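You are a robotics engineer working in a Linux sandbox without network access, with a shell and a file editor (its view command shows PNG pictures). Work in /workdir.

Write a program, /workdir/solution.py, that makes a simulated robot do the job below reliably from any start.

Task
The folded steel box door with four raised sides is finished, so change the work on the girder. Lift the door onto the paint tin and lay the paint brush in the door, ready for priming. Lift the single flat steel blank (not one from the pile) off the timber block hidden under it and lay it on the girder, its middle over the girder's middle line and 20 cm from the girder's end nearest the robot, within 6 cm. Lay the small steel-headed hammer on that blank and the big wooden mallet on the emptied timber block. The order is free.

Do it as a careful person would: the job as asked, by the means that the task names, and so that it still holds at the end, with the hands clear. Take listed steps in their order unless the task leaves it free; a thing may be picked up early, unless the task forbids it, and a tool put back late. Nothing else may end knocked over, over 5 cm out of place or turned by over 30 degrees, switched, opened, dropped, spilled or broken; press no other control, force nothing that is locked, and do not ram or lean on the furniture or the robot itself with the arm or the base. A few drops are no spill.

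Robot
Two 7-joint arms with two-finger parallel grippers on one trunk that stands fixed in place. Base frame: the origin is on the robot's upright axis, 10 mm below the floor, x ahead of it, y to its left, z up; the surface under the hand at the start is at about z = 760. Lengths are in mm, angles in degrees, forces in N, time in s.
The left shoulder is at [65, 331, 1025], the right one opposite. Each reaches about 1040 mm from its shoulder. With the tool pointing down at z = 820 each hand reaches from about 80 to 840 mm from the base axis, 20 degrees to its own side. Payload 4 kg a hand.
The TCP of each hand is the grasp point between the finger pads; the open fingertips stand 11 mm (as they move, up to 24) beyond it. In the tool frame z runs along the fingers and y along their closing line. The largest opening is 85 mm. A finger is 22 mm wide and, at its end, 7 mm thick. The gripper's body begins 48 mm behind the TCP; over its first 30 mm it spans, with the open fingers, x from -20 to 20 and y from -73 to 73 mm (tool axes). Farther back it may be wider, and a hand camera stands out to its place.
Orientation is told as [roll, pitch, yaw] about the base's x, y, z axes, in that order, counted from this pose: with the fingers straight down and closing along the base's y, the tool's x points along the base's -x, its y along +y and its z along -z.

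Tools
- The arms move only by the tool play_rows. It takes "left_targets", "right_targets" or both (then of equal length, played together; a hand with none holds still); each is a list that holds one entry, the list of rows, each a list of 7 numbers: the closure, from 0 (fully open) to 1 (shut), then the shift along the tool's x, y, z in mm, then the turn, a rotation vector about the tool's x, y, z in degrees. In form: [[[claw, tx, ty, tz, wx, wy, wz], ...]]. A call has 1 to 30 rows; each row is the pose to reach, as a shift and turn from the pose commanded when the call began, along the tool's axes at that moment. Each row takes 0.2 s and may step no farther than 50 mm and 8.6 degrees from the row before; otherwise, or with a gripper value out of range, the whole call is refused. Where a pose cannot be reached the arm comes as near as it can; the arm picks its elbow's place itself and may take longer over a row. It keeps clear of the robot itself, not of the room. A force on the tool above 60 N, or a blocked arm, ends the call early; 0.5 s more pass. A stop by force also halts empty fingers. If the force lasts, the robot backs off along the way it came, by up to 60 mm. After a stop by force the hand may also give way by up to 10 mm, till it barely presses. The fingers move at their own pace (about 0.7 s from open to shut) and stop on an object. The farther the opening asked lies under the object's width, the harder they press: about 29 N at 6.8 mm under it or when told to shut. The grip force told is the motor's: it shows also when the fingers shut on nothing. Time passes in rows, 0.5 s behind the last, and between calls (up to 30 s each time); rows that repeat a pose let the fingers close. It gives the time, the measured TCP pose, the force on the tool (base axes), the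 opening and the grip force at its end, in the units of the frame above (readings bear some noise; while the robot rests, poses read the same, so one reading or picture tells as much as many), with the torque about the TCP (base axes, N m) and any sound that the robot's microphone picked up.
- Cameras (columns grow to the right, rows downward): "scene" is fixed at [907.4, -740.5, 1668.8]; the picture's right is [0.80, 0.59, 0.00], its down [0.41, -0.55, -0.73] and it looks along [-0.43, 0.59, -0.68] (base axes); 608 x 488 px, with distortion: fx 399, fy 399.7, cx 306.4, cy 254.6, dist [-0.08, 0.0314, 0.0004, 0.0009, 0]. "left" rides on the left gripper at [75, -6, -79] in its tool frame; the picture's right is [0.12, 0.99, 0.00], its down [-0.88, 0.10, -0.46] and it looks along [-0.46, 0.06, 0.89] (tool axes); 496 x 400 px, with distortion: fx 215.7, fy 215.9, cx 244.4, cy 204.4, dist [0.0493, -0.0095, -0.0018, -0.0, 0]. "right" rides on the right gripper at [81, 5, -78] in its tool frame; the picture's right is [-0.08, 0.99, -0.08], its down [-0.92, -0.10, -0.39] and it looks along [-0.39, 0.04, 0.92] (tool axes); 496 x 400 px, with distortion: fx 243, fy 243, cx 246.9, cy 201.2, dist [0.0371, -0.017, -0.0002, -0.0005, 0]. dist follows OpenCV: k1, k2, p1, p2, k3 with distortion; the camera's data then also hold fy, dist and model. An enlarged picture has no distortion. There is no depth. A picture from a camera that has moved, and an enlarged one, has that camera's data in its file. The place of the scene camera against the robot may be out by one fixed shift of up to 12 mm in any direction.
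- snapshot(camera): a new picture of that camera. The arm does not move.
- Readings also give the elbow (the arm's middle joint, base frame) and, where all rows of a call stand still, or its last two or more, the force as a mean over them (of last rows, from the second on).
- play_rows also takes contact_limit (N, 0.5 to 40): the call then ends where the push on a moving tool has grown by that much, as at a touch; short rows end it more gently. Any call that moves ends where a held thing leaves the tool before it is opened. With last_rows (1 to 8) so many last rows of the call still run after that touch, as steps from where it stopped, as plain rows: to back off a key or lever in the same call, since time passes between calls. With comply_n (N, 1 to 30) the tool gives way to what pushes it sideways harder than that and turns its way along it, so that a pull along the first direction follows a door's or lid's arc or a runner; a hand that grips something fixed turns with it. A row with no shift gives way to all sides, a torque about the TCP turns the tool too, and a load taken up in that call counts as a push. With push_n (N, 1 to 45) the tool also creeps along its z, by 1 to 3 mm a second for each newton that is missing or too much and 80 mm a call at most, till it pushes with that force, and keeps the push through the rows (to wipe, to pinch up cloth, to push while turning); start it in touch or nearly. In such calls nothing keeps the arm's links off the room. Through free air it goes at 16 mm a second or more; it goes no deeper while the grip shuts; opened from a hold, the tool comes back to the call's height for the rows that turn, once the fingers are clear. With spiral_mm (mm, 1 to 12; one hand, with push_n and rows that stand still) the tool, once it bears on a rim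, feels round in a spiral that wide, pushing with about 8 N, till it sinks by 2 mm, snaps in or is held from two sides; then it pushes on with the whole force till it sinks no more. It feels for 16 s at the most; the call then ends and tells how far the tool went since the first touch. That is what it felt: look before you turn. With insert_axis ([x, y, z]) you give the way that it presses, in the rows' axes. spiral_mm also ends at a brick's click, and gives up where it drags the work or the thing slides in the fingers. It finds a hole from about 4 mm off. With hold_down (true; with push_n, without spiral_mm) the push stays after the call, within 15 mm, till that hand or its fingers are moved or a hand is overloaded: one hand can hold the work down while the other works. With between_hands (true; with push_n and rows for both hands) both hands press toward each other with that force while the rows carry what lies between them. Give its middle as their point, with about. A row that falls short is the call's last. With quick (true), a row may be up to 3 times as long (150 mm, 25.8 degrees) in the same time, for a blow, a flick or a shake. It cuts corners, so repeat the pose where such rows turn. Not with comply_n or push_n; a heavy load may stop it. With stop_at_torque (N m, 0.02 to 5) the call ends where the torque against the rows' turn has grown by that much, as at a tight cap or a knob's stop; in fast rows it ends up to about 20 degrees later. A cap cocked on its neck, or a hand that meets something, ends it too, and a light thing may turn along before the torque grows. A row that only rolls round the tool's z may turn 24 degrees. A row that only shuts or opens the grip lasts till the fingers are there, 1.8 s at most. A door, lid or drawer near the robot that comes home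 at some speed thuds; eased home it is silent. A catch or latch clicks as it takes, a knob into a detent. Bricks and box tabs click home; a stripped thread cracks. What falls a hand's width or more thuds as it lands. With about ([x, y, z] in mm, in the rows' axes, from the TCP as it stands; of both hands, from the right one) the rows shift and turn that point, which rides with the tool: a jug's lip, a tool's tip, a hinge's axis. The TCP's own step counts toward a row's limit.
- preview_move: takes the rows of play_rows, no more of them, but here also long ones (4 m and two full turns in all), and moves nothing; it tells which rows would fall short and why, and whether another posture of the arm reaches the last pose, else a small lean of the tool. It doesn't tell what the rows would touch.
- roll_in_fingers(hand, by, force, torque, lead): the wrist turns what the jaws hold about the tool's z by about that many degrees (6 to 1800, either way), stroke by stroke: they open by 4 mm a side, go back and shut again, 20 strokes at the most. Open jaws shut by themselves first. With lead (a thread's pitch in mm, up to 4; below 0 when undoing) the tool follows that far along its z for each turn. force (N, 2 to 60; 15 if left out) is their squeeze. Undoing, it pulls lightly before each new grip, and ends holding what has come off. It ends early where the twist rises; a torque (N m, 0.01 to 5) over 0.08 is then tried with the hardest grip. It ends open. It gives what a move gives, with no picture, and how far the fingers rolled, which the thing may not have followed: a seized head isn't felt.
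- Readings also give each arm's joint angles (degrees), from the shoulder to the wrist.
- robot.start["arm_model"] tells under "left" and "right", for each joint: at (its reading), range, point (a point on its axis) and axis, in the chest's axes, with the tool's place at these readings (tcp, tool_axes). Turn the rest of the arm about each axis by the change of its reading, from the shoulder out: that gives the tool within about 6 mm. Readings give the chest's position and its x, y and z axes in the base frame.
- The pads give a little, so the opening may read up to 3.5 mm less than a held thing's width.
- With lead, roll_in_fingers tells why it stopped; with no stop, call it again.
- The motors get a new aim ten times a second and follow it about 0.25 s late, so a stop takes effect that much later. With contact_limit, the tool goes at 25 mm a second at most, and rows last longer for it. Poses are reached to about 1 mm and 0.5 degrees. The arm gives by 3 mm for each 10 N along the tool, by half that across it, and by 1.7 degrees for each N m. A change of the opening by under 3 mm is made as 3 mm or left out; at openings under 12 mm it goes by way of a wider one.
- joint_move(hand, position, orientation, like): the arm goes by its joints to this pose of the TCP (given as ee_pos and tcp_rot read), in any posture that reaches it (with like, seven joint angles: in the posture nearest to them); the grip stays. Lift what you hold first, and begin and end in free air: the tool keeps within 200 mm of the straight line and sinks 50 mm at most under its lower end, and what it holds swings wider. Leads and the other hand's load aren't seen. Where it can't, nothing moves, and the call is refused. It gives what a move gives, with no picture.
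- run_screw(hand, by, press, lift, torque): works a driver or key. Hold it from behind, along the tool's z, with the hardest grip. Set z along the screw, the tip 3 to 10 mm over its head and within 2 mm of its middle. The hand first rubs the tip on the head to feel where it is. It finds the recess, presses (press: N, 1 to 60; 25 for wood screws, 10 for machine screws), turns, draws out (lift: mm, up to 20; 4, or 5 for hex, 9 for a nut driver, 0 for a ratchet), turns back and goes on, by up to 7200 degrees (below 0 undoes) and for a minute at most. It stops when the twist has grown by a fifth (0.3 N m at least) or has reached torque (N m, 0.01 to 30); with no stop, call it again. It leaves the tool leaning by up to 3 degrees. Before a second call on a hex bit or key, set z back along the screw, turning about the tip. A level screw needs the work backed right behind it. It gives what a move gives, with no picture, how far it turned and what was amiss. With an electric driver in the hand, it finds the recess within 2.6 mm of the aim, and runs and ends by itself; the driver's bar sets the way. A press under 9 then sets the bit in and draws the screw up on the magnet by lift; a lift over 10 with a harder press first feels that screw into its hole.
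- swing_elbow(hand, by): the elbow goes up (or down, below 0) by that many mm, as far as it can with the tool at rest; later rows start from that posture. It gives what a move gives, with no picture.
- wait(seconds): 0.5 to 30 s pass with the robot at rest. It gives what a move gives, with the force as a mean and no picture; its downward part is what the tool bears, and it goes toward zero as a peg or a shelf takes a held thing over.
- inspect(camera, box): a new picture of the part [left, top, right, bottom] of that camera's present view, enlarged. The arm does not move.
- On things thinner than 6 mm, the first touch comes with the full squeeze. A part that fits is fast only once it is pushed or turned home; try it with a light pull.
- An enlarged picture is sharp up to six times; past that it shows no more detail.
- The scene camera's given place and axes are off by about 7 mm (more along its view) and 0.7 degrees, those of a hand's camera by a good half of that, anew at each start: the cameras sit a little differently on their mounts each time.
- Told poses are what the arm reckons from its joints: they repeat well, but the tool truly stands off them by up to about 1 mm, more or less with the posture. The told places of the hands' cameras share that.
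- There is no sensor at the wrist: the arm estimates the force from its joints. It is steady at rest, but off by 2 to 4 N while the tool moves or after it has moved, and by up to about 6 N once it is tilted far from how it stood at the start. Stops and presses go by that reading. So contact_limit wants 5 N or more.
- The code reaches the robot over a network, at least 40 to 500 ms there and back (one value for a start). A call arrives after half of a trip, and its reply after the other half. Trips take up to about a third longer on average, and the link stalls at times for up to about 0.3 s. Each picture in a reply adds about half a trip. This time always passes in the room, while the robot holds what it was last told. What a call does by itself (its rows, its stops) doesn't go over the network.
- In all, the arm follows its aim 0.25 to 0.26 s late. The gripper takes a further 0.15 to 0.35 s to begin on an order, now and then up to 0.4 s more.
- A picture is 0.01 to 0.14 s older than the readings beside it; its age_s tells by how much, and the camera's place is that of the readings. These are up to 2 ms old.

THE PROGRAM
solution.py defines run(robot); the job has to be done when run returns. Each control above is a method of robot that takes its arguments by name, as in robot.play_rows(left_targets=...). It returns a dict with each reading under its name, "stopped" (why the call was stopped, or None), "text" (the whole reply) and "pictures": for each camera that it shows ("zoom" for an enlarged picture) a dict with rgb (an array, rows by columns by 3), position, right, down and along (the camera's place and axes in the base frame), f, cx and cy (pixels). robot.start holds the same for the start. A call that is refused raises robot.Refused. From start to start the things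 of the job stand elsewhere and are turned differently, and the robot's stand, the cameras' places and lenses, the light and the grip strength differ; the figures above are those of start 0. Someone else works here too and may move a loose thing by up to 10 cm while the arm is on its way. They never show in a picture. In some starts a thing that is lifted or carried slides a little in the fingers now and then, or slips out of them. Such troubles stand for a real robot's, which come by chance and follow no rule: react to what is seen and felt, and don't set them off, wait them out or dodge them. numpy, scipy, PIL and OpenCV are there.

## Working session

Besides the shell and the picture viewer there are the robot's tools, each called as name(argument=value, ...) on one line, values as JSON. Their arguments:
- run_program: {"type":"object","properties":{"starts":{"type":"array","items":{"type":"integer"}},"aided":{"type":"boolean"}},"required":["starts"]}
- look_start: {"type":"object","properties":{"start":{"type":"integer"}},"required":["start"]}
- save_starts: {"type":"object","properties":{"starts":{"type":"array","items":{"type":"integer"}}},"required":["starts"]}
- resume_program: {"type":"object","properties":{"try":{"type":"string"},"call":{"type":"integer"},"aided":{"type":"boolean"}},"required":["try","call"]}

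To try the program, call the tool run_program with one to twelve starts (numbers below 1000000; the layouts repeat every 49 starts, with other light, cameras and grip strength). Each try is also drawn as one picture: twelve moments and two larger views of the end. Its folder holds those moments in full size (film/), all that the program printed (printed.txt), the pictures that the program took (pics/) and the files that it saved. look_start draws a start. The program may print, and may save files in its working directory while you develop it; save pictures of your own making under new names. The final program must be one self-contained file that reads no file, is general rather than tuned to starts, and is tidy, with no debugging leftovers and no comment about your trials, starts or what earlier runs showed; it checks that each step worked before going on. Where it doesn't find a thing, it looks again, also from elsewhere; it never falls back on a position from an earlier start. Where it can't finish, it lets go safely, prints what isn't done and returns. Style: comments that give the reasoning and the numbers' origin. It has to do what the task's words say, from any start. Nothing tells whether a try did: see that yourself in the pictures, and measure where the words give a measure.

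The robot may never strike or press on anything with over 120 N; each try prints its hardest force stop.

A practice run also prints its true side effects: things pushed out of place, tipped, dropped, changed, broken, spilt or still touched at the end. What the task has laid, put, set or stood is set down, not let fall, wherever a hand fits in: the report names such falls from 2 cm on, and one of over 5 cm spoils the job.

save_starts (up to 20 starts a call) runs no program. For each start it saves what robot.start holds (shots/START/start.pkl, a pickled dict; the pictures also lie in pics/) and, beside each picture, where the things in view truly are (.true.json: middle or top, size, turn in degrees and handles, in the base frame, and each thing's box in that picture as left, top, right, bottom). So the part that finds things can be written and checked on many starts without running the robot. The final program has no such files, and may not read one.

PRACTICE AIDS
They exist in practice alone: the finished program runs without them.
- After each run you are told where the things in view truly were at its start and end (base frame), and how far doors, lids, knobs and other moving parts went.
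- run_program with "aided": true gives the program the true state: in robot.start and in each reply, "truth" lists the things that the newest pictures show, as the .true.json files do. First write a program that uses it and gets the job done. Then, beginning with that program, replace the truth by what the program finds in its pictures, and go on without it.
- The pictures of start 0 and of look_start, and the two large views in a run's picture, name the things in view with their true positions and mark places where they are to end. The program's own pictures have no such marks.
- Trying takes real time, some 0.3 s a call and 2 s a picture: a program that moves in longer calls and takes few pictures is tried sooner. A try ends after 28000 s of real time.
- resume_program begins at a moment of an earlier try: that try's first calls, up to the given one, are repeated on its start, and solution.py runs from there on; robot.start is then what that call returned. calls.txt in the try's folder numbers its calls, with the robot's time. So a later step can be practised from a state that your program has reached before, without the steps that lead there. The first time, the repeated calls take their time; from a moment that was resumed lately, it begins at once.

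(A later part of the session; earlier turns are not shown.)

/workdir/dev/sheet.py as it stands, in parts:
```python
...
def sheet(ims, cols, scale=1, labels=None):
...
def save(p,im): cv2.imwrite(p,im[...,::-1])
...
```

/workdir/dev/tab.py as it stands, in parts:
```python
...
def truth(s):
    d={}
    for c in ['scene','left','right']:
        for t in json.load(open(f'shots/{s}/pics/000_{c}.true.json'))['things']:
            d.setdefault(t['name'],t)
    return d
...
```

View /workdir/runs/004_start0/film.png

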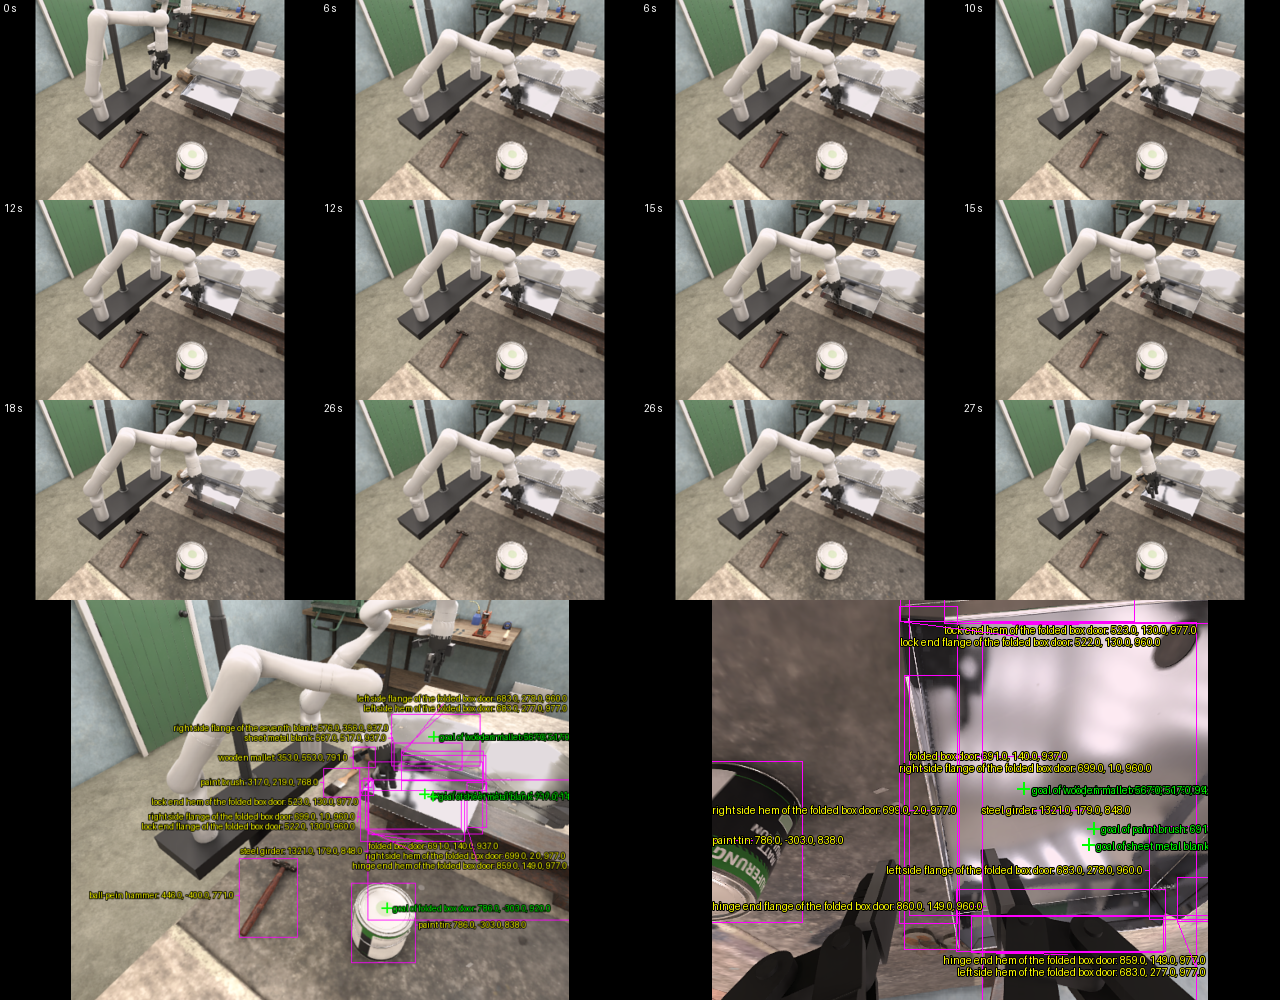

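```bash
cd /workdir; cat > dev/show.py <<'E'
import sys,cv2,numpy as np
sys.path.insert(0,'dev'); from sheet import *
cols=int(sys.argv[1]); sc=float(sys.argv[2]); fs=sys.argv[3:]
save('v/sheet.png',sheet([cv2.imread(f)[...,::-1] for f in fs],cols,sc,[f.split('/')[1][:3]+'/'+f.split('/')[-1][:-4] for f in fs]))
E
P=runs/004_start0/pics; python3 dev/show.py 3 1 $P/002_left.png $P/003_right.png $P/005_right.png $P/009_right.png $P/018_right.png $P/019_zoom.png; cat $P/019_zoom.json
```

```text
{"position": [907.4, -740.5, 1668.8], "right": [0.8042, 0.5943, 0.0], "down": [0.407, -0.5507, -0.7287], "along": [-0.4331, 0.5861, -0.6848], "f": 1113.0, "cx": -49.7, "cy": 357.2, "age_s": 0.036}
```

View /workdir/v/sheet.png

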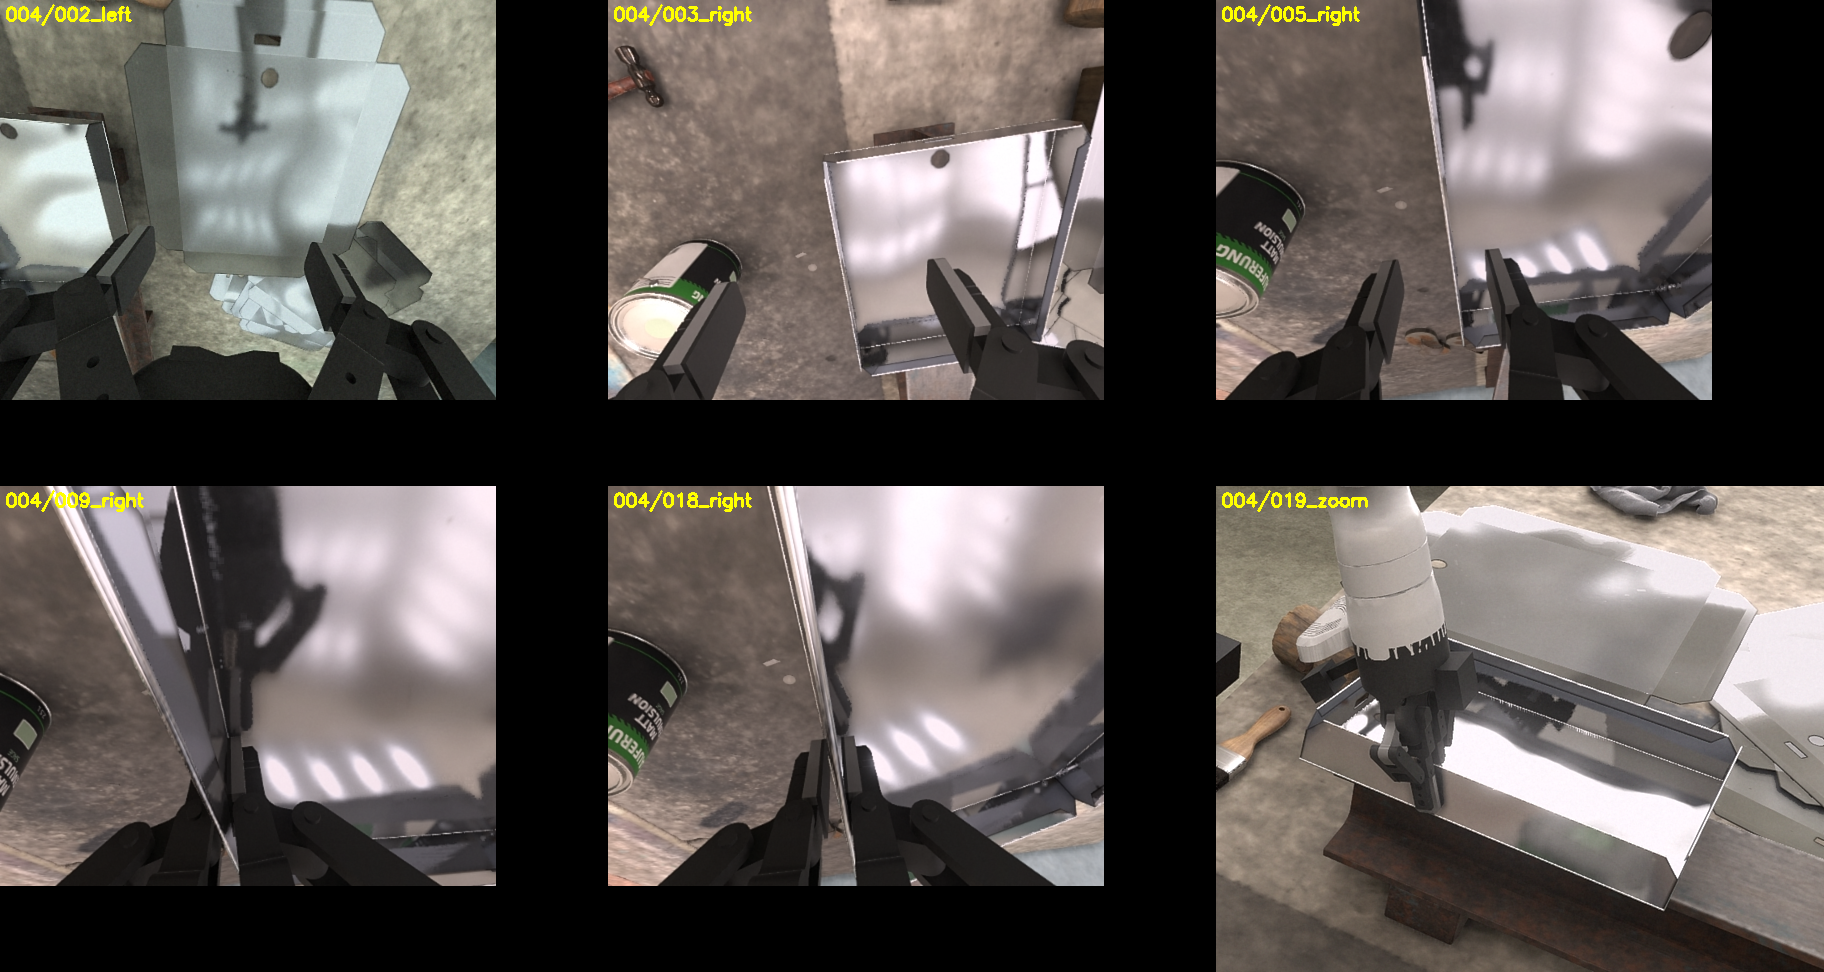

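```bash
cd /workdir; cat > dev/k0.py <<'E'
import pickle,numpy as np
from scipy.spatial.transform import Rotation as Rot
np.set_printoptions(precision=2,suppress=True,linewidth=150)
for s in (0,1,7):
  st=pickle.load(open(f'shots/{s}/start.pkl','rb'))
  for h in('left','right'):
    m=st['arm_model'][h]
    R=np.eye(3);t=np.zeros(3);P=[];A=[]
    for p,a,q in zip(np.array(m['point']),np.array(m['axis']),m['at']):
        P.append(R@p+t);A.append(R@a)
        r=Rot.from_rotvec(a/np.linalg.norm(a)*np.radians(-q)).as_matrix()
        t=R@(p-r@p)+t;R=R@r
    print(s,h,np.array(m['at']),st[h+'_ee_pos'],st[h+'_tcp_rot'])
    if s<2: print(np.c_[P,A]); print(R@m['tcp']+t); print(R@np.array(m['tool_axes']).T)
import json
a=[]
for s in range(49):
  st=pickle.load(open(f'shots/{s}/start.pkl','rb'))
  r=list(st['left_ee_pos'])+list(st['right_ee_pos'])+list(st['pictures']['scene']['position'])+[st['pictures'][c]['f'] for c in('scene','left','right')]
  for h in('left','right'):
    R=np.diag([-1,1,-1.]); r+=list(R@(st['pictures'][h]['position']-st[h+'_ee_pos']))+list(R@st['pictures'][h]['along'])
  r+=st['left_tcp_rot']+st['right_tcp_rot']+st['chest position']
  a.append(r)
a=np.array(a);print(a.min(0));print(a.max(0))
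E
python3 dev/k0.py
```

```text
0 left [ 81.48 -14.58  57.57  78.25  12.99 109.23 159.57] [328.7, 321.1, 1228.6] [0.0, 0.0, 0.0]
[[  60.    330.   -128.4     0.      0.     -1.  ]
 [  59.99  335.36    0.     -0.      1.      0.  ]
 [  60.02  341.78  210.37    0.     -0.      1.  ]
 [  60.    335.37  420.79    0.      1.     -0.  ]
 [  60.09  329.07  629.24    0.      0.      1.  ]
 [  60.05  328.84  735.12    0.      1.     -0.  ]
 [  60.06  328.68  902.52    0.      0.      1.  ]]
[  60.09  328.64 1044.62]
[[-1. -0.  0.]
 [ 0. -1.  0.]
 [ 0.  0.  1.]]
0 right [ 45.08  18.53   0.11  72.88  -0.03  88.58 135.03] [375.9, -12.2, 1106.4] [0.0, 0.0, 0.0]
[[  60.   -330.   -128.4     0.      0.      1.  ]
 [  59.99 -335.37    0.      0.      1.      0.  ]
 [  59.94 -341.76  210.39    0.      0.     -1.  ]
 [  59.99 -335.34  420.71    0.      1.      0.  ]
 [  59.96 -328.95  629.16    0.      0.     -1.  ]
 [  59.95 -328.82  735.04    0.      1.      0.  ]
 [  59.91 -328.59  902.44   -0.      0.     -1.  ]]
[  59.99 -328.6  1044.54]
[[-1. -0.  0.]
 [ 0. -1. -0.]
 [ 0. -0.  1.]]
1 left [-17.77  13.71 -50.22  76.14  10.53  94.9  149.28] [413.9, 200.5, 1153.2] [0.0, 0.0, 0.0]
[[  60.    330.   -128.4     0.      0.     -1.  ]
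 [  60.03  335.34    0.      0.      1.      0.  ]
 [  60.    341.74  210.39   -0.     -0.      1.  ]
 [  59.99  335.39  420.72   -0.      1.      0.  ]
 [  59.96  329.01  629.11   -0.     -0.      1.  ]
 [  59.92  328.83  735.11    0.      1.      0.  ]
 [  59.91  328.62  902.61   -0.     -0.      1.  ]]
[  59.88  328.58 1044.61]
[[-1. -0. -0.]
 [ 0. -1. -0.]
 [-0. -0.  1.]]
1 right [ -4.9   17.12 -42.44  72.43  11.56  94.61 144.65] [430.9, -161.1, 1145.6] [0.0, -0.1, -0.1]
[[  60.   -330.   -128.4     0.      0.      1.  ]
 [  59.96 -335.42    0.      0.      1.      0.  ]
 [  59.99 -341.75  210.43   -0.      0.     -1.  ]
 [  59.96 -335.41  420.79    0.      1.     -0.  ]
 [  60.   -328.98  629.18   -0.      0.     -1.  ]
 [  60.03 -328.78  735.17    0.      1.      0.  ]
 [  60.04 -328.7   902.57   -0.     -0.     -1.  ]]
[  60.06 -328.75 1044.67]
[[-1. -0.  0.]
 [ 0. -1.  0.]
 [ 0.  0.  1.]]
7 left [  5.88  17.92 -31.17  70.31   9.19  94.16 144.87] [438.9, 137.3, 1140.5] [0.0, 0.0, 0.0]
7 right [-42.61  18.56 -81.62  79.4   18.52  97.39 143.85] [394.8, -236.1, 1158.8] [0.0, 0.0, -0.1]
[  309.5     73.    1100.8    332.5   -253.4   1087.6   -138.7  -1488.2   1516.6    342.9    197.8    207.5     73.7     -6.     -84.2     -0.51
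    -0.07     0.86    76.2     -5.8    -83.5     -0.5     -0.07     0.86    -0.1     -0.2     -0.4     -0.1     -0.1     -0.1     -0.3     -0.3
  1024.6 ]
[ 438.9   478.9  1233.2   455.7    26.3  1202.2  1542.5  1094.8  2123.9   604.9   277.4   279.8    84.5     6.6   -76.9    -0.35    0.07    0.93
   86.7     6.8   -74.7    -0.35    0.07    0.94    0.1     0.1     0.2     0.1     0.1     0.2     0.4     0.2  1025.  ]
```

```bash
cd /workdir; cat > dev/lib0.py <<'E'
import numpy as np, cv2, pickle
from scipy.spatial.transform import Rotation as Rot
np.set_printoptions(precision=1, suppress=True, linewidth=160)
R0 = np.diag([-1.0, 1.0, -1.0])
def rot_of(rpy): return Rot.from_euler('xyz', rpy, degrees=True).as_matrix() @ R0
def rpy_of(R): return Rot.from_matrix(R @ R0).as_euler('xyz', degrees=True)
def rv(axis, deg):
    a=np.asarray(axis,float); return Rot.from_rotvec(a/np.linalg.norm(a)*np.radians(deg)).as_matrix()
def Rz(d): return rv([0,0,1],d)
def unit(v):
    v=np.asarray(v,float); return v/np.linalg.norm(v)
def frame(z,y):
    z=unit(z); y=np.asarray(y,float); y=unit(y-z*(y@z)); return np.c_[np.cross(y,z),y,z]
SH={'left':np.array([60,330,1025.]),'right':np.array([60,-330,1025.])}
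def wdist(h,p,R): return np.linalg.norm(p-R[:,2]*309.5-SH[h])
class Bot:
    def __init__(s, robot):
        s.r=robot; s.last=robot.start; s.truth={}
        s.take(robot.start)
        s.claw={h:(0.0 if s.last[h+'_grip_width']>80 else 1.0) for h in('left','right')}
    def take(s,rep):
        if 'left_ee_pos' in rep: s.last=rep
        for t in rep.get('truth',[]) or []: s.truth[t['name']]=t
        for k in rep:
            if 'reach' in k: print(k,rep[k])
        return rep
    def pose(s,h): return np.array(s.last[h+'_ee_pos'],float), rot_of(s.last[h+'_tcp_rot'])
    def show(s,tag,hs=('left','right')):
        for h in hs:
            l=s.last
            print(f"{tag} t={l['t']} {h[0]} p={l[h+'_ee_pos']} r={l[h+'_tcp_rot']} F={l[h+'_wrist_force']} T={l[h+'_ft_torque']} w={l[h+'_grip_width']} g={l[h+'_finger_force']} q={[int(x) for x in l[h+'_joint angles']]}")
    def go(s, goals, claw=None, step=40, astep=7, hold=0, **kw):
        n=1
        for h,(p,R) in goals.items():
            p0,Ra=s.pose(h)
            n=max(n,int(np.ceil(np.linalg.norm(np.array(p)-p0)/step)),int(np.ceil(np.degrees(Rot.from_matrix(Ra.T@R).magnitude())/astep)))
        paths={}
        for h,(p,R) in goals.items():
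            p0,Ra=s.pose(h); w=Rot.from_matrix(Ra.T@R).as_rotvec()
            paths[h]=[(p0+(np.array(p)-p0)*k/n, Ra@Rot.from_rotvec(w*k/n).as_matrix()) for k in list(range(1,n+1))+[n]*hold]
            if claw is not None: s.claw[h]=claw
        return s.play(paths,**kw)
    def play(s,paths,**kw):
        n=len(next(iter(paths.values())))
        for i in range(0,n,30):
            a={}
            for h,pa in paths.items():
                p0,Ra=s.pose(h)
                a[h+'_targets']=[[[float(s.claw[h])]+[float(x) for x in Ra.T@(p-p0)]+[float(x) for x in np.degrees(Rot.from_matrix(Ra.T@R).as_rotvec())] for p,R in pa[i:i+30]]]
            rep=s.take(s.r.play_rows(**a,**kw))
            if rep['stopped']: print('STOP',rep['stopped']); break
        return rep
    def grip(s,h,c):
        hs=[h] if isinstance(h,str) else h
        return s.go({k:s.pose(k) for k in hs},claw=c,hold=2)
    def jm(s,h,p,R,like=None):
        kw={} if like is None else {'like':[float(x) for x in like]}
        return s.take(s.r.joint_move(hand=h,position=[float(x) for x in p],orientation=[float(x) for x in rpy_of(R)],**kw))
    def snap(s,c): return s.take(s.r.snapshot(camera=c))
    def tr(s,n):
        t=s.truth[n]; return n[-5:],t['centre'],t['yaw'],t['tilt'],t['foot_top_z']
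E
cat > dev/e2.py <<'E'
def run(robot):
    b=Bot(robot)
    D=b.truth['folded box door']
    c=np.array(D['centre']); G=Rz(D['yaw']+90)
    for th in range(0,60,5):
        R=G@rv([0,1,0],-th)@R0
        p=c+G@[0,-138,3.5+24*np.cos(np.radians(th))+11*np.sin(np.radians(th))]
        if wdist('right',p+[0,0,100],R)<700: break
    print('tilt',th)
    b.go({'right':(p-R[:,2]*90,R)},claw=0.65)
    b.go({'right':(p,R)},step=15); b.show('in',['right'])
    b.grip('right',1); b.show('shut',['right'])
    rep=b.go({'right':(p+[0,0,100],R)},step=5,hold=1); b.show(f'up',['right'])
    b.snap('right'); print(b.tr('folded box door'))
    b.take(robot.wait(seconds=15)); b.show(f'wait',['right'])
    b.snap('right'); print(b.tr('folded box door'))
    b.go({'right':(p+[0,0,100],G@rv([1,0,0],10)@G.T@R)},astep=2); b.show(f'level',['right'])
    b.snap('right'); print(b.tr('folded box door'))
    b.go({'right':(p,R)},step=5,hold=3); b.show('down',['right'])
    b.grip('right',0.6)
    b.go({'right':(p-R[:,2]*90,R)})
E
cat dev/lib0.py dev/e2.py > solution.py
```

```text
(no output)
```

run_program(starts=[1,2,3,4], aided=true)

```text
start 1: the program ran to its end; ended at 45 s after 12 calls; force stops 0; side effects: none; picture: runs/005_start1/film.png
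truly, at the start (base frame, mm): folded box door middle [844.0, 13.0, 919.0], turned -90.0 degrees; paint tin middle [802.0, -573.0, 820.0], turned -40.0 degrees; paint brush middle [447.0, 41.0, 749.0], turned -125.0 degrees; sheet metal blank middle [745.0, 393.0, 919.0], turned -90.0 degrees; steel girder middle [1479.0, 15.0, 830.0], turned -90.0 degrees; ball-pein hammer middle [500.0, -452.0, 753.0], turned 125.0 degrees; wooden mallet middle [407.0, 431.0, 773.0], turned -72.0 degrees; timber block middle [745.0, 393.0, 830.0], turned -90.0 degrees; lock end hem of the seventh blank middle [524.0, 394.0, 919.0], turned to 0.0 degrees (shut 0.0, open 90.0); lock end flange of the seventh blank middle [553.0, 393.0, 919.0], turned to 0.0 degrees (shut 0.0, open 90.0); lock end hem of the folded box door middle [676.0, 14.0, 959.0], turned to 172.0 degrees (shut 0.0, open 90.0); lock end flange of the folded box door middle [675.0, 14.0, 941.0], turned to 90.0 degrees (shut 0.0, open 90.0); right side hem of the seventh blank middle [744.0, 203.0, 919.0], turned to 0.0 degrees (shut 0.0, open 90.0); right side flange of the seventh blank middle [745.0, 232.0, 919.0], turned to 0.0 degrees (shut 0.0, open 90.0)
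truly, at the end (base frame, mm): folded box door middle [843.0, 15.0, 919.0], turned -89.0 degrees; paint tin middle [802.0, -573.0, 820.0], turned -40.0 degrees; paint brush middle [447.0, 41.0, 749.0], turned -125.0 degrees; sheet metal blank middle [745.0, 393.0, 919.0], turned -90.0 degrees; steel girder middle [1479.0, 15.0, 830.0], turned -90.0 degrees; ball-pein hammer middle [500.0, -452.0, 753.0], turned 125.0 degrees; wooden mallet middle [407.0, 431.0, 773.0], turned -72.0 degrees; timber block middle [745.0, 393.0, 830.0], turned -90.0 degrees; right side hem of the folded box door middle [845.0, -123.0, 959.0], turned to 172.0 degrees (shut 0.0, open 90.0); right side flange of the folded box door middle [845.0, -124.0, 941.0], turned to 89.7 degrees (shut 0.0, open 90.0); lock end hem of the folded box door middle [675.0, 12.0, 959.0], turned to 172.0 degrees (shut 0.0, open 90.0); lock end flange of the folded box door middle [674.0, 12.0, 941.0], turned to 90.0 degrees (shut 0.0, open 90.0); hinge end hem of the folded box door middle [1011.0, 17.0, 959.0], turned to 172.0 degrees (shut 0.0, open 90.0); hinge end flange of the folded box door middle [1012.0, 17.0, 941.0], turned to 90.0 degrees (shut 0.0, open 90.0); left side hem of the folded box door middle [841.0, 152.0, 959.0], turned to 172.0 degrees (shut 0.0, open 90.0); left side flange of the folded box door middle [841.0, 153.0, 941.0], turned to 90.0 degrees (shut 0.0, open 90.0)
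truly, parts that move: lock end hem of the seventh blank turns from 0 (shut) to 90 (open) degrees: 0 at the start, 0 to 0 on the way, 0 at the end; lock end flange of the seventh blank turns from 0 (shut) to 90 (open) degrees: 0 at the start, 0 to 0 on the way, 0 at the end; lock end hem of the folded box door turns from 0 (shut) to 90 (open) degrees: 172 at the start, 172 to 172 on the way, 172 at the end; lock end flange of the folded box door turns from 0 (shut) to 90 (open) degrees: 90 at the start, 90 to 90 on the way, 90 at the end; right side hem of the seventh blank turns from 0 (shut) to 90 (open) degrees: 0 at the start, 0 to 0 on the way, 0 at the end; right side flange of the seventh blank turns from 0 (shut) to 90 (open) degrees: 0 at the start, 0 to 0 on the way, 0 at the end; right side hem of the folded box door turns from 0 (shut) to 90 (open) degrees: 172 at the start, 172 to 172 on the way, 172 at the end; right side flange of the folded box door turns from 0 (shut) to 90 (open) degrees: 90 at the start, 89.7 to 90 on the way, 89.7 at the end
tilt 35
in t=5.3 r p=[844.6, -125.1, 948.3] r=[-0.1, -35.2, -0.2] F=[-0.9, 0.1, 0.8] T=[0.08, -0.03, -0.11] w=29.6 g=0.1 q=[9, 55, -26, 50, 44, 48, 139]
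shut t=7.5 r p=[843.7, -125.4, 948.0] r=[-0.8, -35.2, 0.0] F=[-1.5, 1.5, 1.1] T=[-0.25, -0.4, -0.19] w=2.3 g=22.7 q=[9, 55, -26, 50, 45, 48, 139]
up t=13.8 r p=[845.1, -125.8, 1049.1] r=[0.6, -35.0, 0.0] F=[0.8, 0.7, -9.0] T=[-1.08, 0.1, -0.02] w=9.6 g=27.5 q=[9, 53, -30, 36, 40, 62, 149]
(' door', [836.0, 5.0, 991.0], -86.0, 12, [961.0, 1022.0])
wait t=30.4 r p=[844.7, -126.2, 1049.2] r=[0.6, -35.0, 0.1] F=[0.7, 1.0, -8.5] T=[-1.09, 0.16, 0.01] w=9.6 g=27.5 q=[9, 53, -30, 36, 40, 62, 149]
(' door', [836.0, 5.0, 991.0], -86.0, 12, [960.0, 1022.0])
level t=33.9 r p=[844.4, -125.3, 1047.6] r=[12.1, -34.0, -7.0] F=[-1.1, 1.4, -8.6] T=[-1.32, -0.09, -0.12] w=9.9 g=27.6 q=[4, 52, -34, 41, 35, 56, 148]
(' door', [833.0, 12.0, 1009.0], -85.0, 3, [999.0, 1019.0])
down t=40.4 r p=[843.2, -124.0, 949.5] r=[0.6, -35.3, -0.4] F=[-0.1, 0.4, -3.8] T=[-0.48, 0.22, 0.15] w=2.9 g=27.8 q=[9, 54, -25, 51, 43, 47, 139]

start 2: the program ran to its end; ended at 39 s after 12 calls; force stops 0; side effects: none; picture: runs/005_start2/film.png
truly, at the start (base frame, mm): folded box door middle [624.0, -62.0, 937.0], turned -96.0 degrees; paint tin middle [715.0, -453.0, 839.0], turned 170.0 degrees; paint brush middle [274.0, -88.0, 768.0], turned 79.0 degrees; sheet metal blank middle [565.0, 326.0, 937.0], turned -96.0 degrees; steel girder middle [1256.0, -126.0, 848.0], turned -96.0 degrees; ball-pein hammer middle [460.0, -447.0, 771.0], turned 68.0 degrees; wooden mallet middle [327.0, 260.0, 791.0], turned -96.0 degrees; timber block middle [565.0, 326.0, 848.0], turned -96.0 degrees; lock end hem of the folded box door middle [457.0, -44.0, 978.0], turned to 172.0 degrees (shut 0.0, open 90.0); lock end flange of the folded box door middle [456.0, -44.0, 960.0],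 turned to 90.0 degrees (shut 0.0, open 90.0); right side hem of the seventh blank middle [545.0, 137.0, 937.0], turned to 0.0 degrees (shut 0.0, open 90.0); right side flange of the seventh blank middle [548.0, 166.0, 937.0], turned to 0.0 degrees (shut 0.0, open 90.0); right side hem of the folded box door middle [610.0, -199.0, 978.0], turned to 172.0 degrees (shut 0.0, open 90.0); left side hem of the folded box door middle [639.0, 75.0, 978.0], turned to 172.0 degrees (shut 0.0, open 90.0); right side flange of the folded box door middle [610.0, -200.0, 960.0], turned to 90.0 degrees (shut 0.0, open 90.0); lock end flange of the seventh blank middle [375.0, 346.0, 937.0], turned to 0.0 degrees (shut 0.0, open 90.0)
truly, at the end (base frame, mm): folded box door middle [624.0, -62.0, 937.0], turned -96.0 degrees; paint tin middle [715.0, -453.0, 839.0], turned 170.0 degrees; paint brush middle [274.0, -88.0, 768.0], turned 79.0 degrees; sheet metal blank middle [565.0, 326.0, 937.0], turned -96.0 degrees; steel girder middle [1256.0, -126.0, 848.0], turned -96.0 degrees; ball-pein hammer middle [460.0, -447.0, 771.0], turned 68.0 degrees; wooden mallet middle [327.0, 260.0, 791.0], turned -96.0 degrees; timber block middle [565.0, 326.0, 848.0], turned -96.0 degrees; right side hem of the folded box door middle [610.0, -199.0, 978.0], turned to 172.0 degrees (shut 0.0, open 90.0); right side flange of the folded box door middle [610.0, -200.0, 960.0], turned to 89.8 degrees (shut 0.0, open 90.0); lock end hem of the folded box door middle [457.0, -45.0, 978.0], turned to 172.0 degrees (shut 0.0, open 90.0); hinge end hem of the folded box door middle [791.0, -79.0, 978.0], turned to 172.0 degrees (shut 0.0, open 90.0); lock end flange of the folded box door middle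 [456.0, -45.0, 960.0], turned to 90.0 degrees (shut 0.0, open 90.0); hinge end flange of the folded box door middle [792.0, -80.0, 960.0], turned to 90.0 degrees (shut 0.0, open 90.0); left side hem of the folded box door middle [638.0, 75.0, 978.0], turned to 172.0 degrees (shut 0.0, open 90.0); left side flange of the folded box door middle [638.0, 76.0, 960.0], turned to 90.0 degrees (shut 0.0, open 90.0)
truly, parts that move: lock end hem of the folded box door turns from 0 (shut) to 90 (open) degrees: 172 at the start, 172 to 172 on the way, 172 at the end; lock end flange of the folded box door turns from 0 (shut) to 90 (open) degrees: 90 at the start, 90 to 90 on the way, 90 at the end; right side hem of the seventh blank turns from 0 (shut) to 90 (open) degrees: 0 at the start, 0 to 0 on the way, 0 at the end; right side flange of the seventh blank turns from 0 (shut) to 90 (open) degrees: 0 at the start, 0 to 0 on the way, 0 at the end; right side hem of the folded box door turns from 0 (shut) to 90 (open) degrees: 172 at the start, 172 to 172 on the way, 172 at the end; left side hem of the folded box door turns from 0 (shut) to 90 (open) degrees: 172 at the start, 172 to 172 on the way, 172 at the end; right side flange of the folded box door turns from 0 (shut) to 90 (open) degrees: 90 at the start, 89.8 to 90 on the way, 89.8 at the end; lock end flange of the seventh blank turns from 0 (shut) to 90 (open) degrees: 0 at the start, 0 to 0 on the way, 0 at the end
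tilt 0
in t=4.2 r p=[609.9, -199.4, 964.8] r=[-0.2, -0.3, -6.2] F=[2.3, -1.4, -0.7] T=[0.23, 0.38, 0.3] w=29.9 g=0.0 q=[13, 38, 1, 66, 0, 74, 160]
shut t=6.0 r p=[609.7, -199.6, 963.8] r=[-0.8, -0.3, -6.1] F=[2.9, -1.3, -0.3] T=[-0.2, 0.73, 0.29] w=2.0 g=20.3 q=[14, 38, 1, 66, 0, 75, 160]
up t=11.3 r p=[609.4, -200.9, 1064.7] r=[0.7, 0.1, -6.1] F=[0.5, 0.2, -10.8] T=[-1.02, 0.41, -0.01] w=18.0 g=19.0 q=[14, 36, 4, 51, -3, 91, 162]
(' door', [622.0, -86.0, 980.0], -96.0, 25, [922.0, 1039.0])
wait t=27.1 r p=[609.6, -200.9, 1064.7] r=[0.8, 0.0, -6.0] F=[0.5, -1.0, -9.8] T=[-0.69, 0.02, 0.01] w=18.0 g=20.1 q=[14, 36, 4, 52, -3, 91, 162]
(' door', [622.0, -85.0, 980.0], -96.0, 25, [922.0, 1038.0])
level t=29.1 r p=[609.7, -199.6, 1065.3] r=[10.5, 0.0, -6.3] F=[-1.2, 0.1, -7.1] T=[-0.41, 0.0, 0.15] w=15.1 g=19.6 q=[8, 33, 1, 57, -10, 86, 166]
(' door', [623.0, -81.0, 973.0], -96.0, 22, [921.0, 1025.0])
down t=34.8 r p=[609.6, -203.9, 974.2] r=[0.3, -0.5, -5.9] F=[-3.7, -8.0, 10.4] T=[0.19, 0.3, 0.21] w=3.6 g=16.7 q=[14, 37, 3, 66, -2, 75, 162]

start 3: the program ran to its end; ended at 38 s after 12 calls; force stops 0; side effects: none; picture: runs/005_start3/film.png
truly, at the start (base frame, mm): folded box door middle [670.0, 228.0, 932.0], turned -84.0 degrees; paint tin middle [791.0, -246.0, 833.0], turned 35.0 degrees; paint brush middle [409.0, 36.0, 763.0], turned 82.0 degrees; sheet metal blank middle [534.0, 596.0, 932.0], turned -84.0 degrees; steel girder middle [1302.0, 294.0, 843.0], turned -84.0 degrees; ball-pein hammer middle [442.0, -231.0, 766.0], turned 50.0 degrees; wooden mallet middle [268.0, 442.0, 786.0], turned -75.0 degrees; timber block middle [534.0, 596.0, 843.0], turned -84.0 degrees; lock end hem of the folded box door middle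 [503.0, 211.0, 972.0], turned to 172.0 degrees (shut 0.0, open 90.0); right side hem of the seventh blank middle [552.0, 406.0, 932.0], turned to 0.0 degrees (shut 0.0, open 90.0); right side flange of the seventh blank middle [549.0, 435.0, 932.0], turned to 0.0 degrees (shut 0.0, open 90.0); lock end flange of the folded box door middle [502.0, 211.0, 955.0], turned to 90.0 degrees (shut 0.0, open 90.0); lock end flange of the seventh blank middle [343.0, 577.0, 932.0], turned to 0.0 degrees (shut 0.0, open 90.0); lock end hem of the seventh blank middle [314.0, 574.0, 932.0], turned to 0.0 degrees (shut 0.0, open 90.0); left side hem of the folded box door middle [657.0, 365.0, 972.0], turned to 172.0 degrees (shut 0.0, open 90.0); left side flange of the folded box door middle [657.0, 366.0, 955.0], turned to 90.0 degrees (shut 0.0, open 90.0)
truly, at the end (base frame, mm): folded box door middle [667.0, 229.0, 932.0], turned -83.0 degrees; paint tin middle [791.0, -246.0, 833.0], turned 35.0 degrees; paint brush middle [409.0, 36.0, 763.0], turned 82.0 degrees; sheet metal blank middle [534.0, 596.0, 932.0], turned -84.0 degrees; steel girder middle [1302.0, 294.0, 843.0], turned -84.0 degrees; ball-pein hammer middle [442.0, -231.0, 766.0], turned 50.0 degrees; wooden mallet middle [268.0, 442.0, 786.0], turned -75.0 degrees; timber block middle [534.0, 596.0, 843.0], turned -84.0 degrees; right side hem of the folded box door middle [684.0, 92.0, 972.0], turned to 172.1 degrees (shut 0.0, open 90.0); right side flange of the folded box door middle [684.0, 91.0, 955.0], turned to 89.7 degrees (shut 0.0, open 90.0); lock end hem of the folded box door middle [500.0, 209.0, 972.0], turned to 172.0 degrees (shut 0.0, open 90.0); lock end flange of the folded box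 door middle [499.0, 209.0, 955.0], turned to 90.0 degrees (shut 0.0, open 90.0); hinge end hem of the folded box door middle [834.0, 249.0, 972.0], turned to 172.0 degrees (shut 0.0, open 90.0); right side hem of the seventh blank middle [552.0, 406.0, 932.0], turned to 0.0 degrees (shut 0.0, open 90.0); right side flange of the seventh blank middle [549.0, 435.0, 932.0], turned to 0.0 degrees (shut 0.0, open 90.0); hinge end flange of the folded box door middle [835.0, 249.0, 955.0], turned to 90.0 degrees (shut 0.0, open 90.0)
truly, parts that move: lock end hem of the folded box door turns from 0 (shut) to 90 (open) degrees: 172 at the start, 172 to 172 on the way, 172 at the end; right side hem of the seventh blank turns from 0 (shut) to 90 (open) degrees: 0 at the start, 0 to 0 on the way, 0 at the end; right side flange of the seventh blank turns from 0 (shut) to 90 (open) degrees: 0 at the start, 0 to 0 on the way, 0 at the end; lock end flange of the folded box door turns from 0 (shut) to 90 (open) degrees: 90 at the start, 90 to 90 on the way, 90 at the end; lock end flange of the seventh blank turns from 0 (shut) to 90 (open) degrees: 0 at the start, 0 to 0 on the way, 0 at the end; lock end hem of the seventh blank turns from 0 (shut) to 90 (open) degrees: 0 at the start, 0 to 0 on the way, 0 at the end; left side hem of the folded box door turns from 0 (shut) to 90 (open) degrees: 172 at the start, 172 to 172 on the way, 172 at the end; left side flange of the folded box door turns from 0 (shut) to 90 (open) degrees: 90 at the start, 90 to 90 on the way, 90 at the end
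tilt 30
in t=4.1 r p=[685.2, 90.3, 961.8] r=[0.0, -29.9, 5.9] F=[-0.5, 0.2, 0.2] T=[0.08, 0.07, -0.15] w=30.4 g=0.1 q=[42, 48, 4, 54, 15, 52, 138]
shut t=5.9 r p=[685.0, 90.4, 962.0] r=[-0.7, -30.2, 6.0] F=[1.3, 0.4, 1.0] T=[-0.39, 0.12, -0.42] w=2.4 g=35.4 q=[43, 48, 5, 54, 16, 52, 138]
up t=10.9 r p=[684.6, 89.8, 1059.9] r=[0.1, -29.7, 6.0] F=[-0.8, 0.1, -9.9] T=[-1.09, -0.34, -0.06] w=4.0 g=40.4 q=[42, 46, 7, 40, 10, 68, 145]
(' door', [669.0, 226.0, 1023.0], -84.0, 3, [1015.0, 1031.0])
wait t=26.7 r p=[684.7, 89.6, 1059.9] r=[0.1, -29.7, 6.0] F=[-0.9, 0.3, -9.9] T=[-1.11, -0.35, -0.09] w=4.0 g=40.4 q=[42, 46, 7, 40, 10, 68, 145]
(' door', [669.0, 226.0, 1022.0], -84.0, 3, [1012.0, 1031.0])
level t=28.8 r p=[684.7, 90.6, 1061.2] r=[11.7, -29.3, 0.2] F=[-0.2, 0.6, -8.4] T=[-1.19, 0.02, -0.21] w=4.8 g=41.1 q=[38, 41, 3, 50, 5, 57, 145]
(' door', [669.0, 231.0, 1045.0], -84.0, 6, [1030.0, 1059.0])
down t=34.4 r p=[684.4, 91.5, 963.4] r=[0.2, -30.1, 6.2] F=[0.5, 1.0, -6.5] T=[-0.97, 0.08, -0.04] w=2.9 g=40.9 q=[44, 48, 9, 55, 11, 51, 141]

start 4: the program ran to its end; ended at 41 s after 12 calls; force stops 0; side effects: none; picture: runs/005_start4/film.png
truly, at the start (base frame, mm): folded box door middle [756.0, -63.0, 925.0], turned -92.0 degrees; paint tin middle [769.0, -494.0, 826.0], turned -3.0 degrees; paint brush middle [368.0, -140.0, 756.0], turned 115.0 degrees; sheet metal blank middle [668.0, 319.0, 925.0], turned -92.0 degrees; steel girder middle [1391.0, -79.0, 836.0], turned -92.0 degrees; ball-pein hammer middle [417.0, -490.0, 759.0], turned -146.0 degrees; wooden mallet middle [291.0, 238.0, 779.0], turned -93.0 degrees; timber block middle [668.0, 319.0, 836.0], turned -92.0 degrees; lock end hem of the folded box door middle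 [588.0, -58.0, 965.0], turned to 172.0 degrees (shut 0.0, open 90.0); lock end flange of the folded box door middle [588.0, -58.0, 948.0], turned to 90.0 degrees (shut 0.0, open 90.0); lock end hem of the seventh blank middle [448.0, 326.0, 925.0], turned to 0.0 degrees (shut 0.0, open 90.0); lock end flange of the seventh blank middle [477.0, 325.0, 925.0], turned to 0.0 degrees (shut 0.0, open 90.0); right side hem of the seventh blank middle [662.0, 129.0, 925.0], turned to 0.0 degrees (shut 0.0, open 90.0); right side flange of the seventh blank middle [663.0, 158.0, 925.0], turned to 0.0 degrees (shut 0.0, open 90.0); right side hem of the folded box door middle [752.0, -201.0, 965.0], turned to 172.0 degrees (shut 0.0, open 90.0); right side flange of the folded box door middle [752.0, -201.0, 948.0], turned to 90.0 degrees (shut 0.0, open 90.0)
truly, at the end (base frame, mm): folded box door middle [758.0, -61.0, 925.0], turned -92.0 degrees; paint tin middle [769.0, -494.0, 826.0], turned -3.0 degrees; paint brush middle [368.0, -140.0, 756.0], turned 115.0 degrees; sheet metal blank middle [668.0, 319.0, 925.0], turned -92.0 degrees; steel girder middle [1391.0, -79.0, 836.0], turned -92.0 degrees; ball-pein hammer middle [417.0, -490.0, 759.0], turned -146.0 degrees; wooden mallet middle [291.0, 238.0, 779.0], turned -93.0 degrees; timber block middle [668.0, 319.0, 836.0], turned -92.0 degrees; right side hem of the folded box door middle [752.0, -199.0, 965.0], turned to 172.0 degrees (shut 0.0, open 90.0); right side flange of the folded box door middle [752.0, -199.0, 948.0], turned to 89.8 degrees (shut 0.0, open 90.0); lock end hem of the folded box door middle [589.0, -54.0, 965.0], turned to 172.0 degrees (shut 0.0, open 90.0); lock end flange of the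 folded box door middle [589.0, -54.0, 948.0], turned to 90.0 degrees (shut 0.0, open 90.0); hinge end hem of the folded box door middle [926.0, -68.0, 965.0], turned to 172.0 degrees (shut 0.0, open 90.0); hinge end flange of the folded box door middle [926.0, -68.0, 948.0], turned to 90.0 degrees (shut 0.0, open 90.0); left side hem of the folded box door middle [763.0, 77.0, 965.0], turned to 172.0 degrees (shut 0.0, open 90.0); metal sliver middle [758.0, -262.0, 748.0], turned -74.0 degrees
truly, parts that move: lock end hem of the folded box door turns from 0 (shut) to 90 (open) degrees: 172 at the start, 172 to 172 on the way, 172 at the end; lock end flange of the folded box door turns from 0 (shut) to 90 (open) degrees: 90 at the start, 90 to 90 on the way, 90 at the end; lock end hem of the seventh blank turns from 0 (shut) to 90 (open) degrees: 0 at the start, 0 to 0 on the way, 0 at the end; lock end flange of the seventh blank turns from 0 (shut) to 90 (open) degrees: 0 at the start, 0 to 0 on the way, 0 at the end; right side hem of the seventh blank turns from 0 (shut) to 90 (open) degrees: 0 at the start, 0 to 0 on the way, 0 at the end; right side flange of the seventh blank turns from 0 (shut) to 90 (open) degrees: 0 at the start, 0 to 0 on the way, 0 at the end; right side hem of the folded box door turns from 0 (shut) to 90 (open) degrees: 172 at the start, 172 to 172 on the way, 172 at the end; right side flange of the folded box door turns from 0 (shut) to 90 (open) degrees: 90 at the start, 89.8 to 90 on the way, 89.8 at the end
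tilt 20
in t=4.6 r p=[751.2, -200.9, 954.9] r=[0.0, -20.2, -2.1] F=[-0.1, 1.0, -0.7] T=[-0.05, -0.16, -0.02] w=29.6 g=0.2 q=[167, -55, 118, 61, 60, 70, 137]
shut t=6.4 r p=[751.1, -201.5, 955.3] r=[-0.6, -20.2, -1.9] F=[0.4, 1.4, -0.6] T=[-0.49, -0.17, -0.12] w=2.3 g=15.7 q=[167, -55, 119, 61, 60, 70, 137]
up t=11.7 r p=[751.0, -202.4, 1053.9] r=[0.9, -20.0, -2.1] F=[-0.4, 0.5, -9.6] T=[-0.85, -0.19, -0.13] w=17.9 g=20.9 q=[169, -52, 114, 47, 57, 82, 145]
(' door', [757.0, -85.0, 967.0], -92.0, 24, [909.0, 1024.0])
wait t=28.0 r p=[751.0, -202.4, 1053.8] r=[0.9, -20.0, -2.1] F=[-0.4, 0.6, -9.6] T=[-0.85, -0.19, -0.14] w=17.6 g=20.5 q=[169, -52, 114, 47, 57, 82, 145]
(' door', [757.0, -85.0, 966.0], -92.0, 24, [909.0, 1024.0])
level t=30.3 r p=[751.9, -199.8, 1055.2] r=[9.7, -19.9, -5.4] F=[-1.1, 2.7, -8.9] T=[-0.71, -0.33, -0.01] w=16.4 g=21.4 q=[164, -52, 111, 50, 51, 77, 145]
(' door', [758.0, -81.0, 962.0], -92.0, 23, [907.0, 1016.0])
down t=36.5 r p=[751.3, -201.6, 967.8] r=[1.9, -20.5, -2.9] F=[-2.6, -1.4, 10.7] T=[-0.05, -0.01, -0.16] w=2.7 g=16.5 q=[166, -54, 118, 61, 57, 69, 138]
```

```bash
cd /workdir; cat > dev/cam.py <<'E'
import numpy as np, cv2, json, pickle
def load(png):
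    d=json.load(open(png[:-4]+'.json')); d={k:(np.array(v) if isinstance(v,list) else v) for k,v in d.items()}
    d['rgb']=cv2.imread(png)[...,::-1].copy(); return d
def project(c,P):
    Q=np.asarray(P,float)-c['position']; z=Q@c['along']; x=Q@c['right']/z; y=Q@c['down']/z
    if 'dist' in c:
        k1,k2,p1,p2,k3=c['dist']; r=x*x+y*y; f=1+r*(k1+r*(k2+r*k3))
        x,y=x*f+2*p1*x*y+p2*(r+2*x*x), y*f+p1*(r+2*y*y)+2*p2*x*y
    return np.stack([c['f']*x+c['cx'],c.get('fy',c['f'])*y+c['cy']],-1)
def rect(c,o,yaw,hx,hy,s):
    a=np.radians(yaw); ex=np.array([np.cos(a),np.sin(a),0]); ey=np.array([-np.sin(a),np.cos(a),0])
    u=np.arange(-hx,hx+1e-6,s); v=np.arange(-hy,hy+1e-6,s)
    P=np.array(o)+u[:,None,None]*ex+v[None,:,None]*ey
    m=project(c,P).astype(np.float32)
    return cv2.remap(c['rgb'],m[...,0],m[...,1],cv2.INTER_CUBIC)
E
cat > dev/t1.py <<'E'
import sys; sys.path.insert(0,'dev')
from cam import *; from sheet import *; from tab import truth
ims=[]
for f,s in (('runs/004_start0/pics/002_left.png',0),('shots/2/pics/000_left.png',2)):
    t=truth(s)['sheet metal blank']; c=load(f)
    im=rect(c,t['centre'],t['yaw']+90,260,230,0.5)
    for k in range(-250,251,50):
        cv2.putText(im,str(k),(0,2*(k+260)+4),0,0.4,(255,0,0)); cv2.putText(im,str(k),(2*(k+230)-10,12),0,0.4,(255,0,0))
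        for j in range(-200,201,50): cv2.drawMarker(im,(2*(j+230),2*(k+260)),(255,0,0),0,7)
    ims.append(im)
save('v/sheet.png',sheet(ims,2))
E
python3 dev/t1.py
```

```text
(no output)
```

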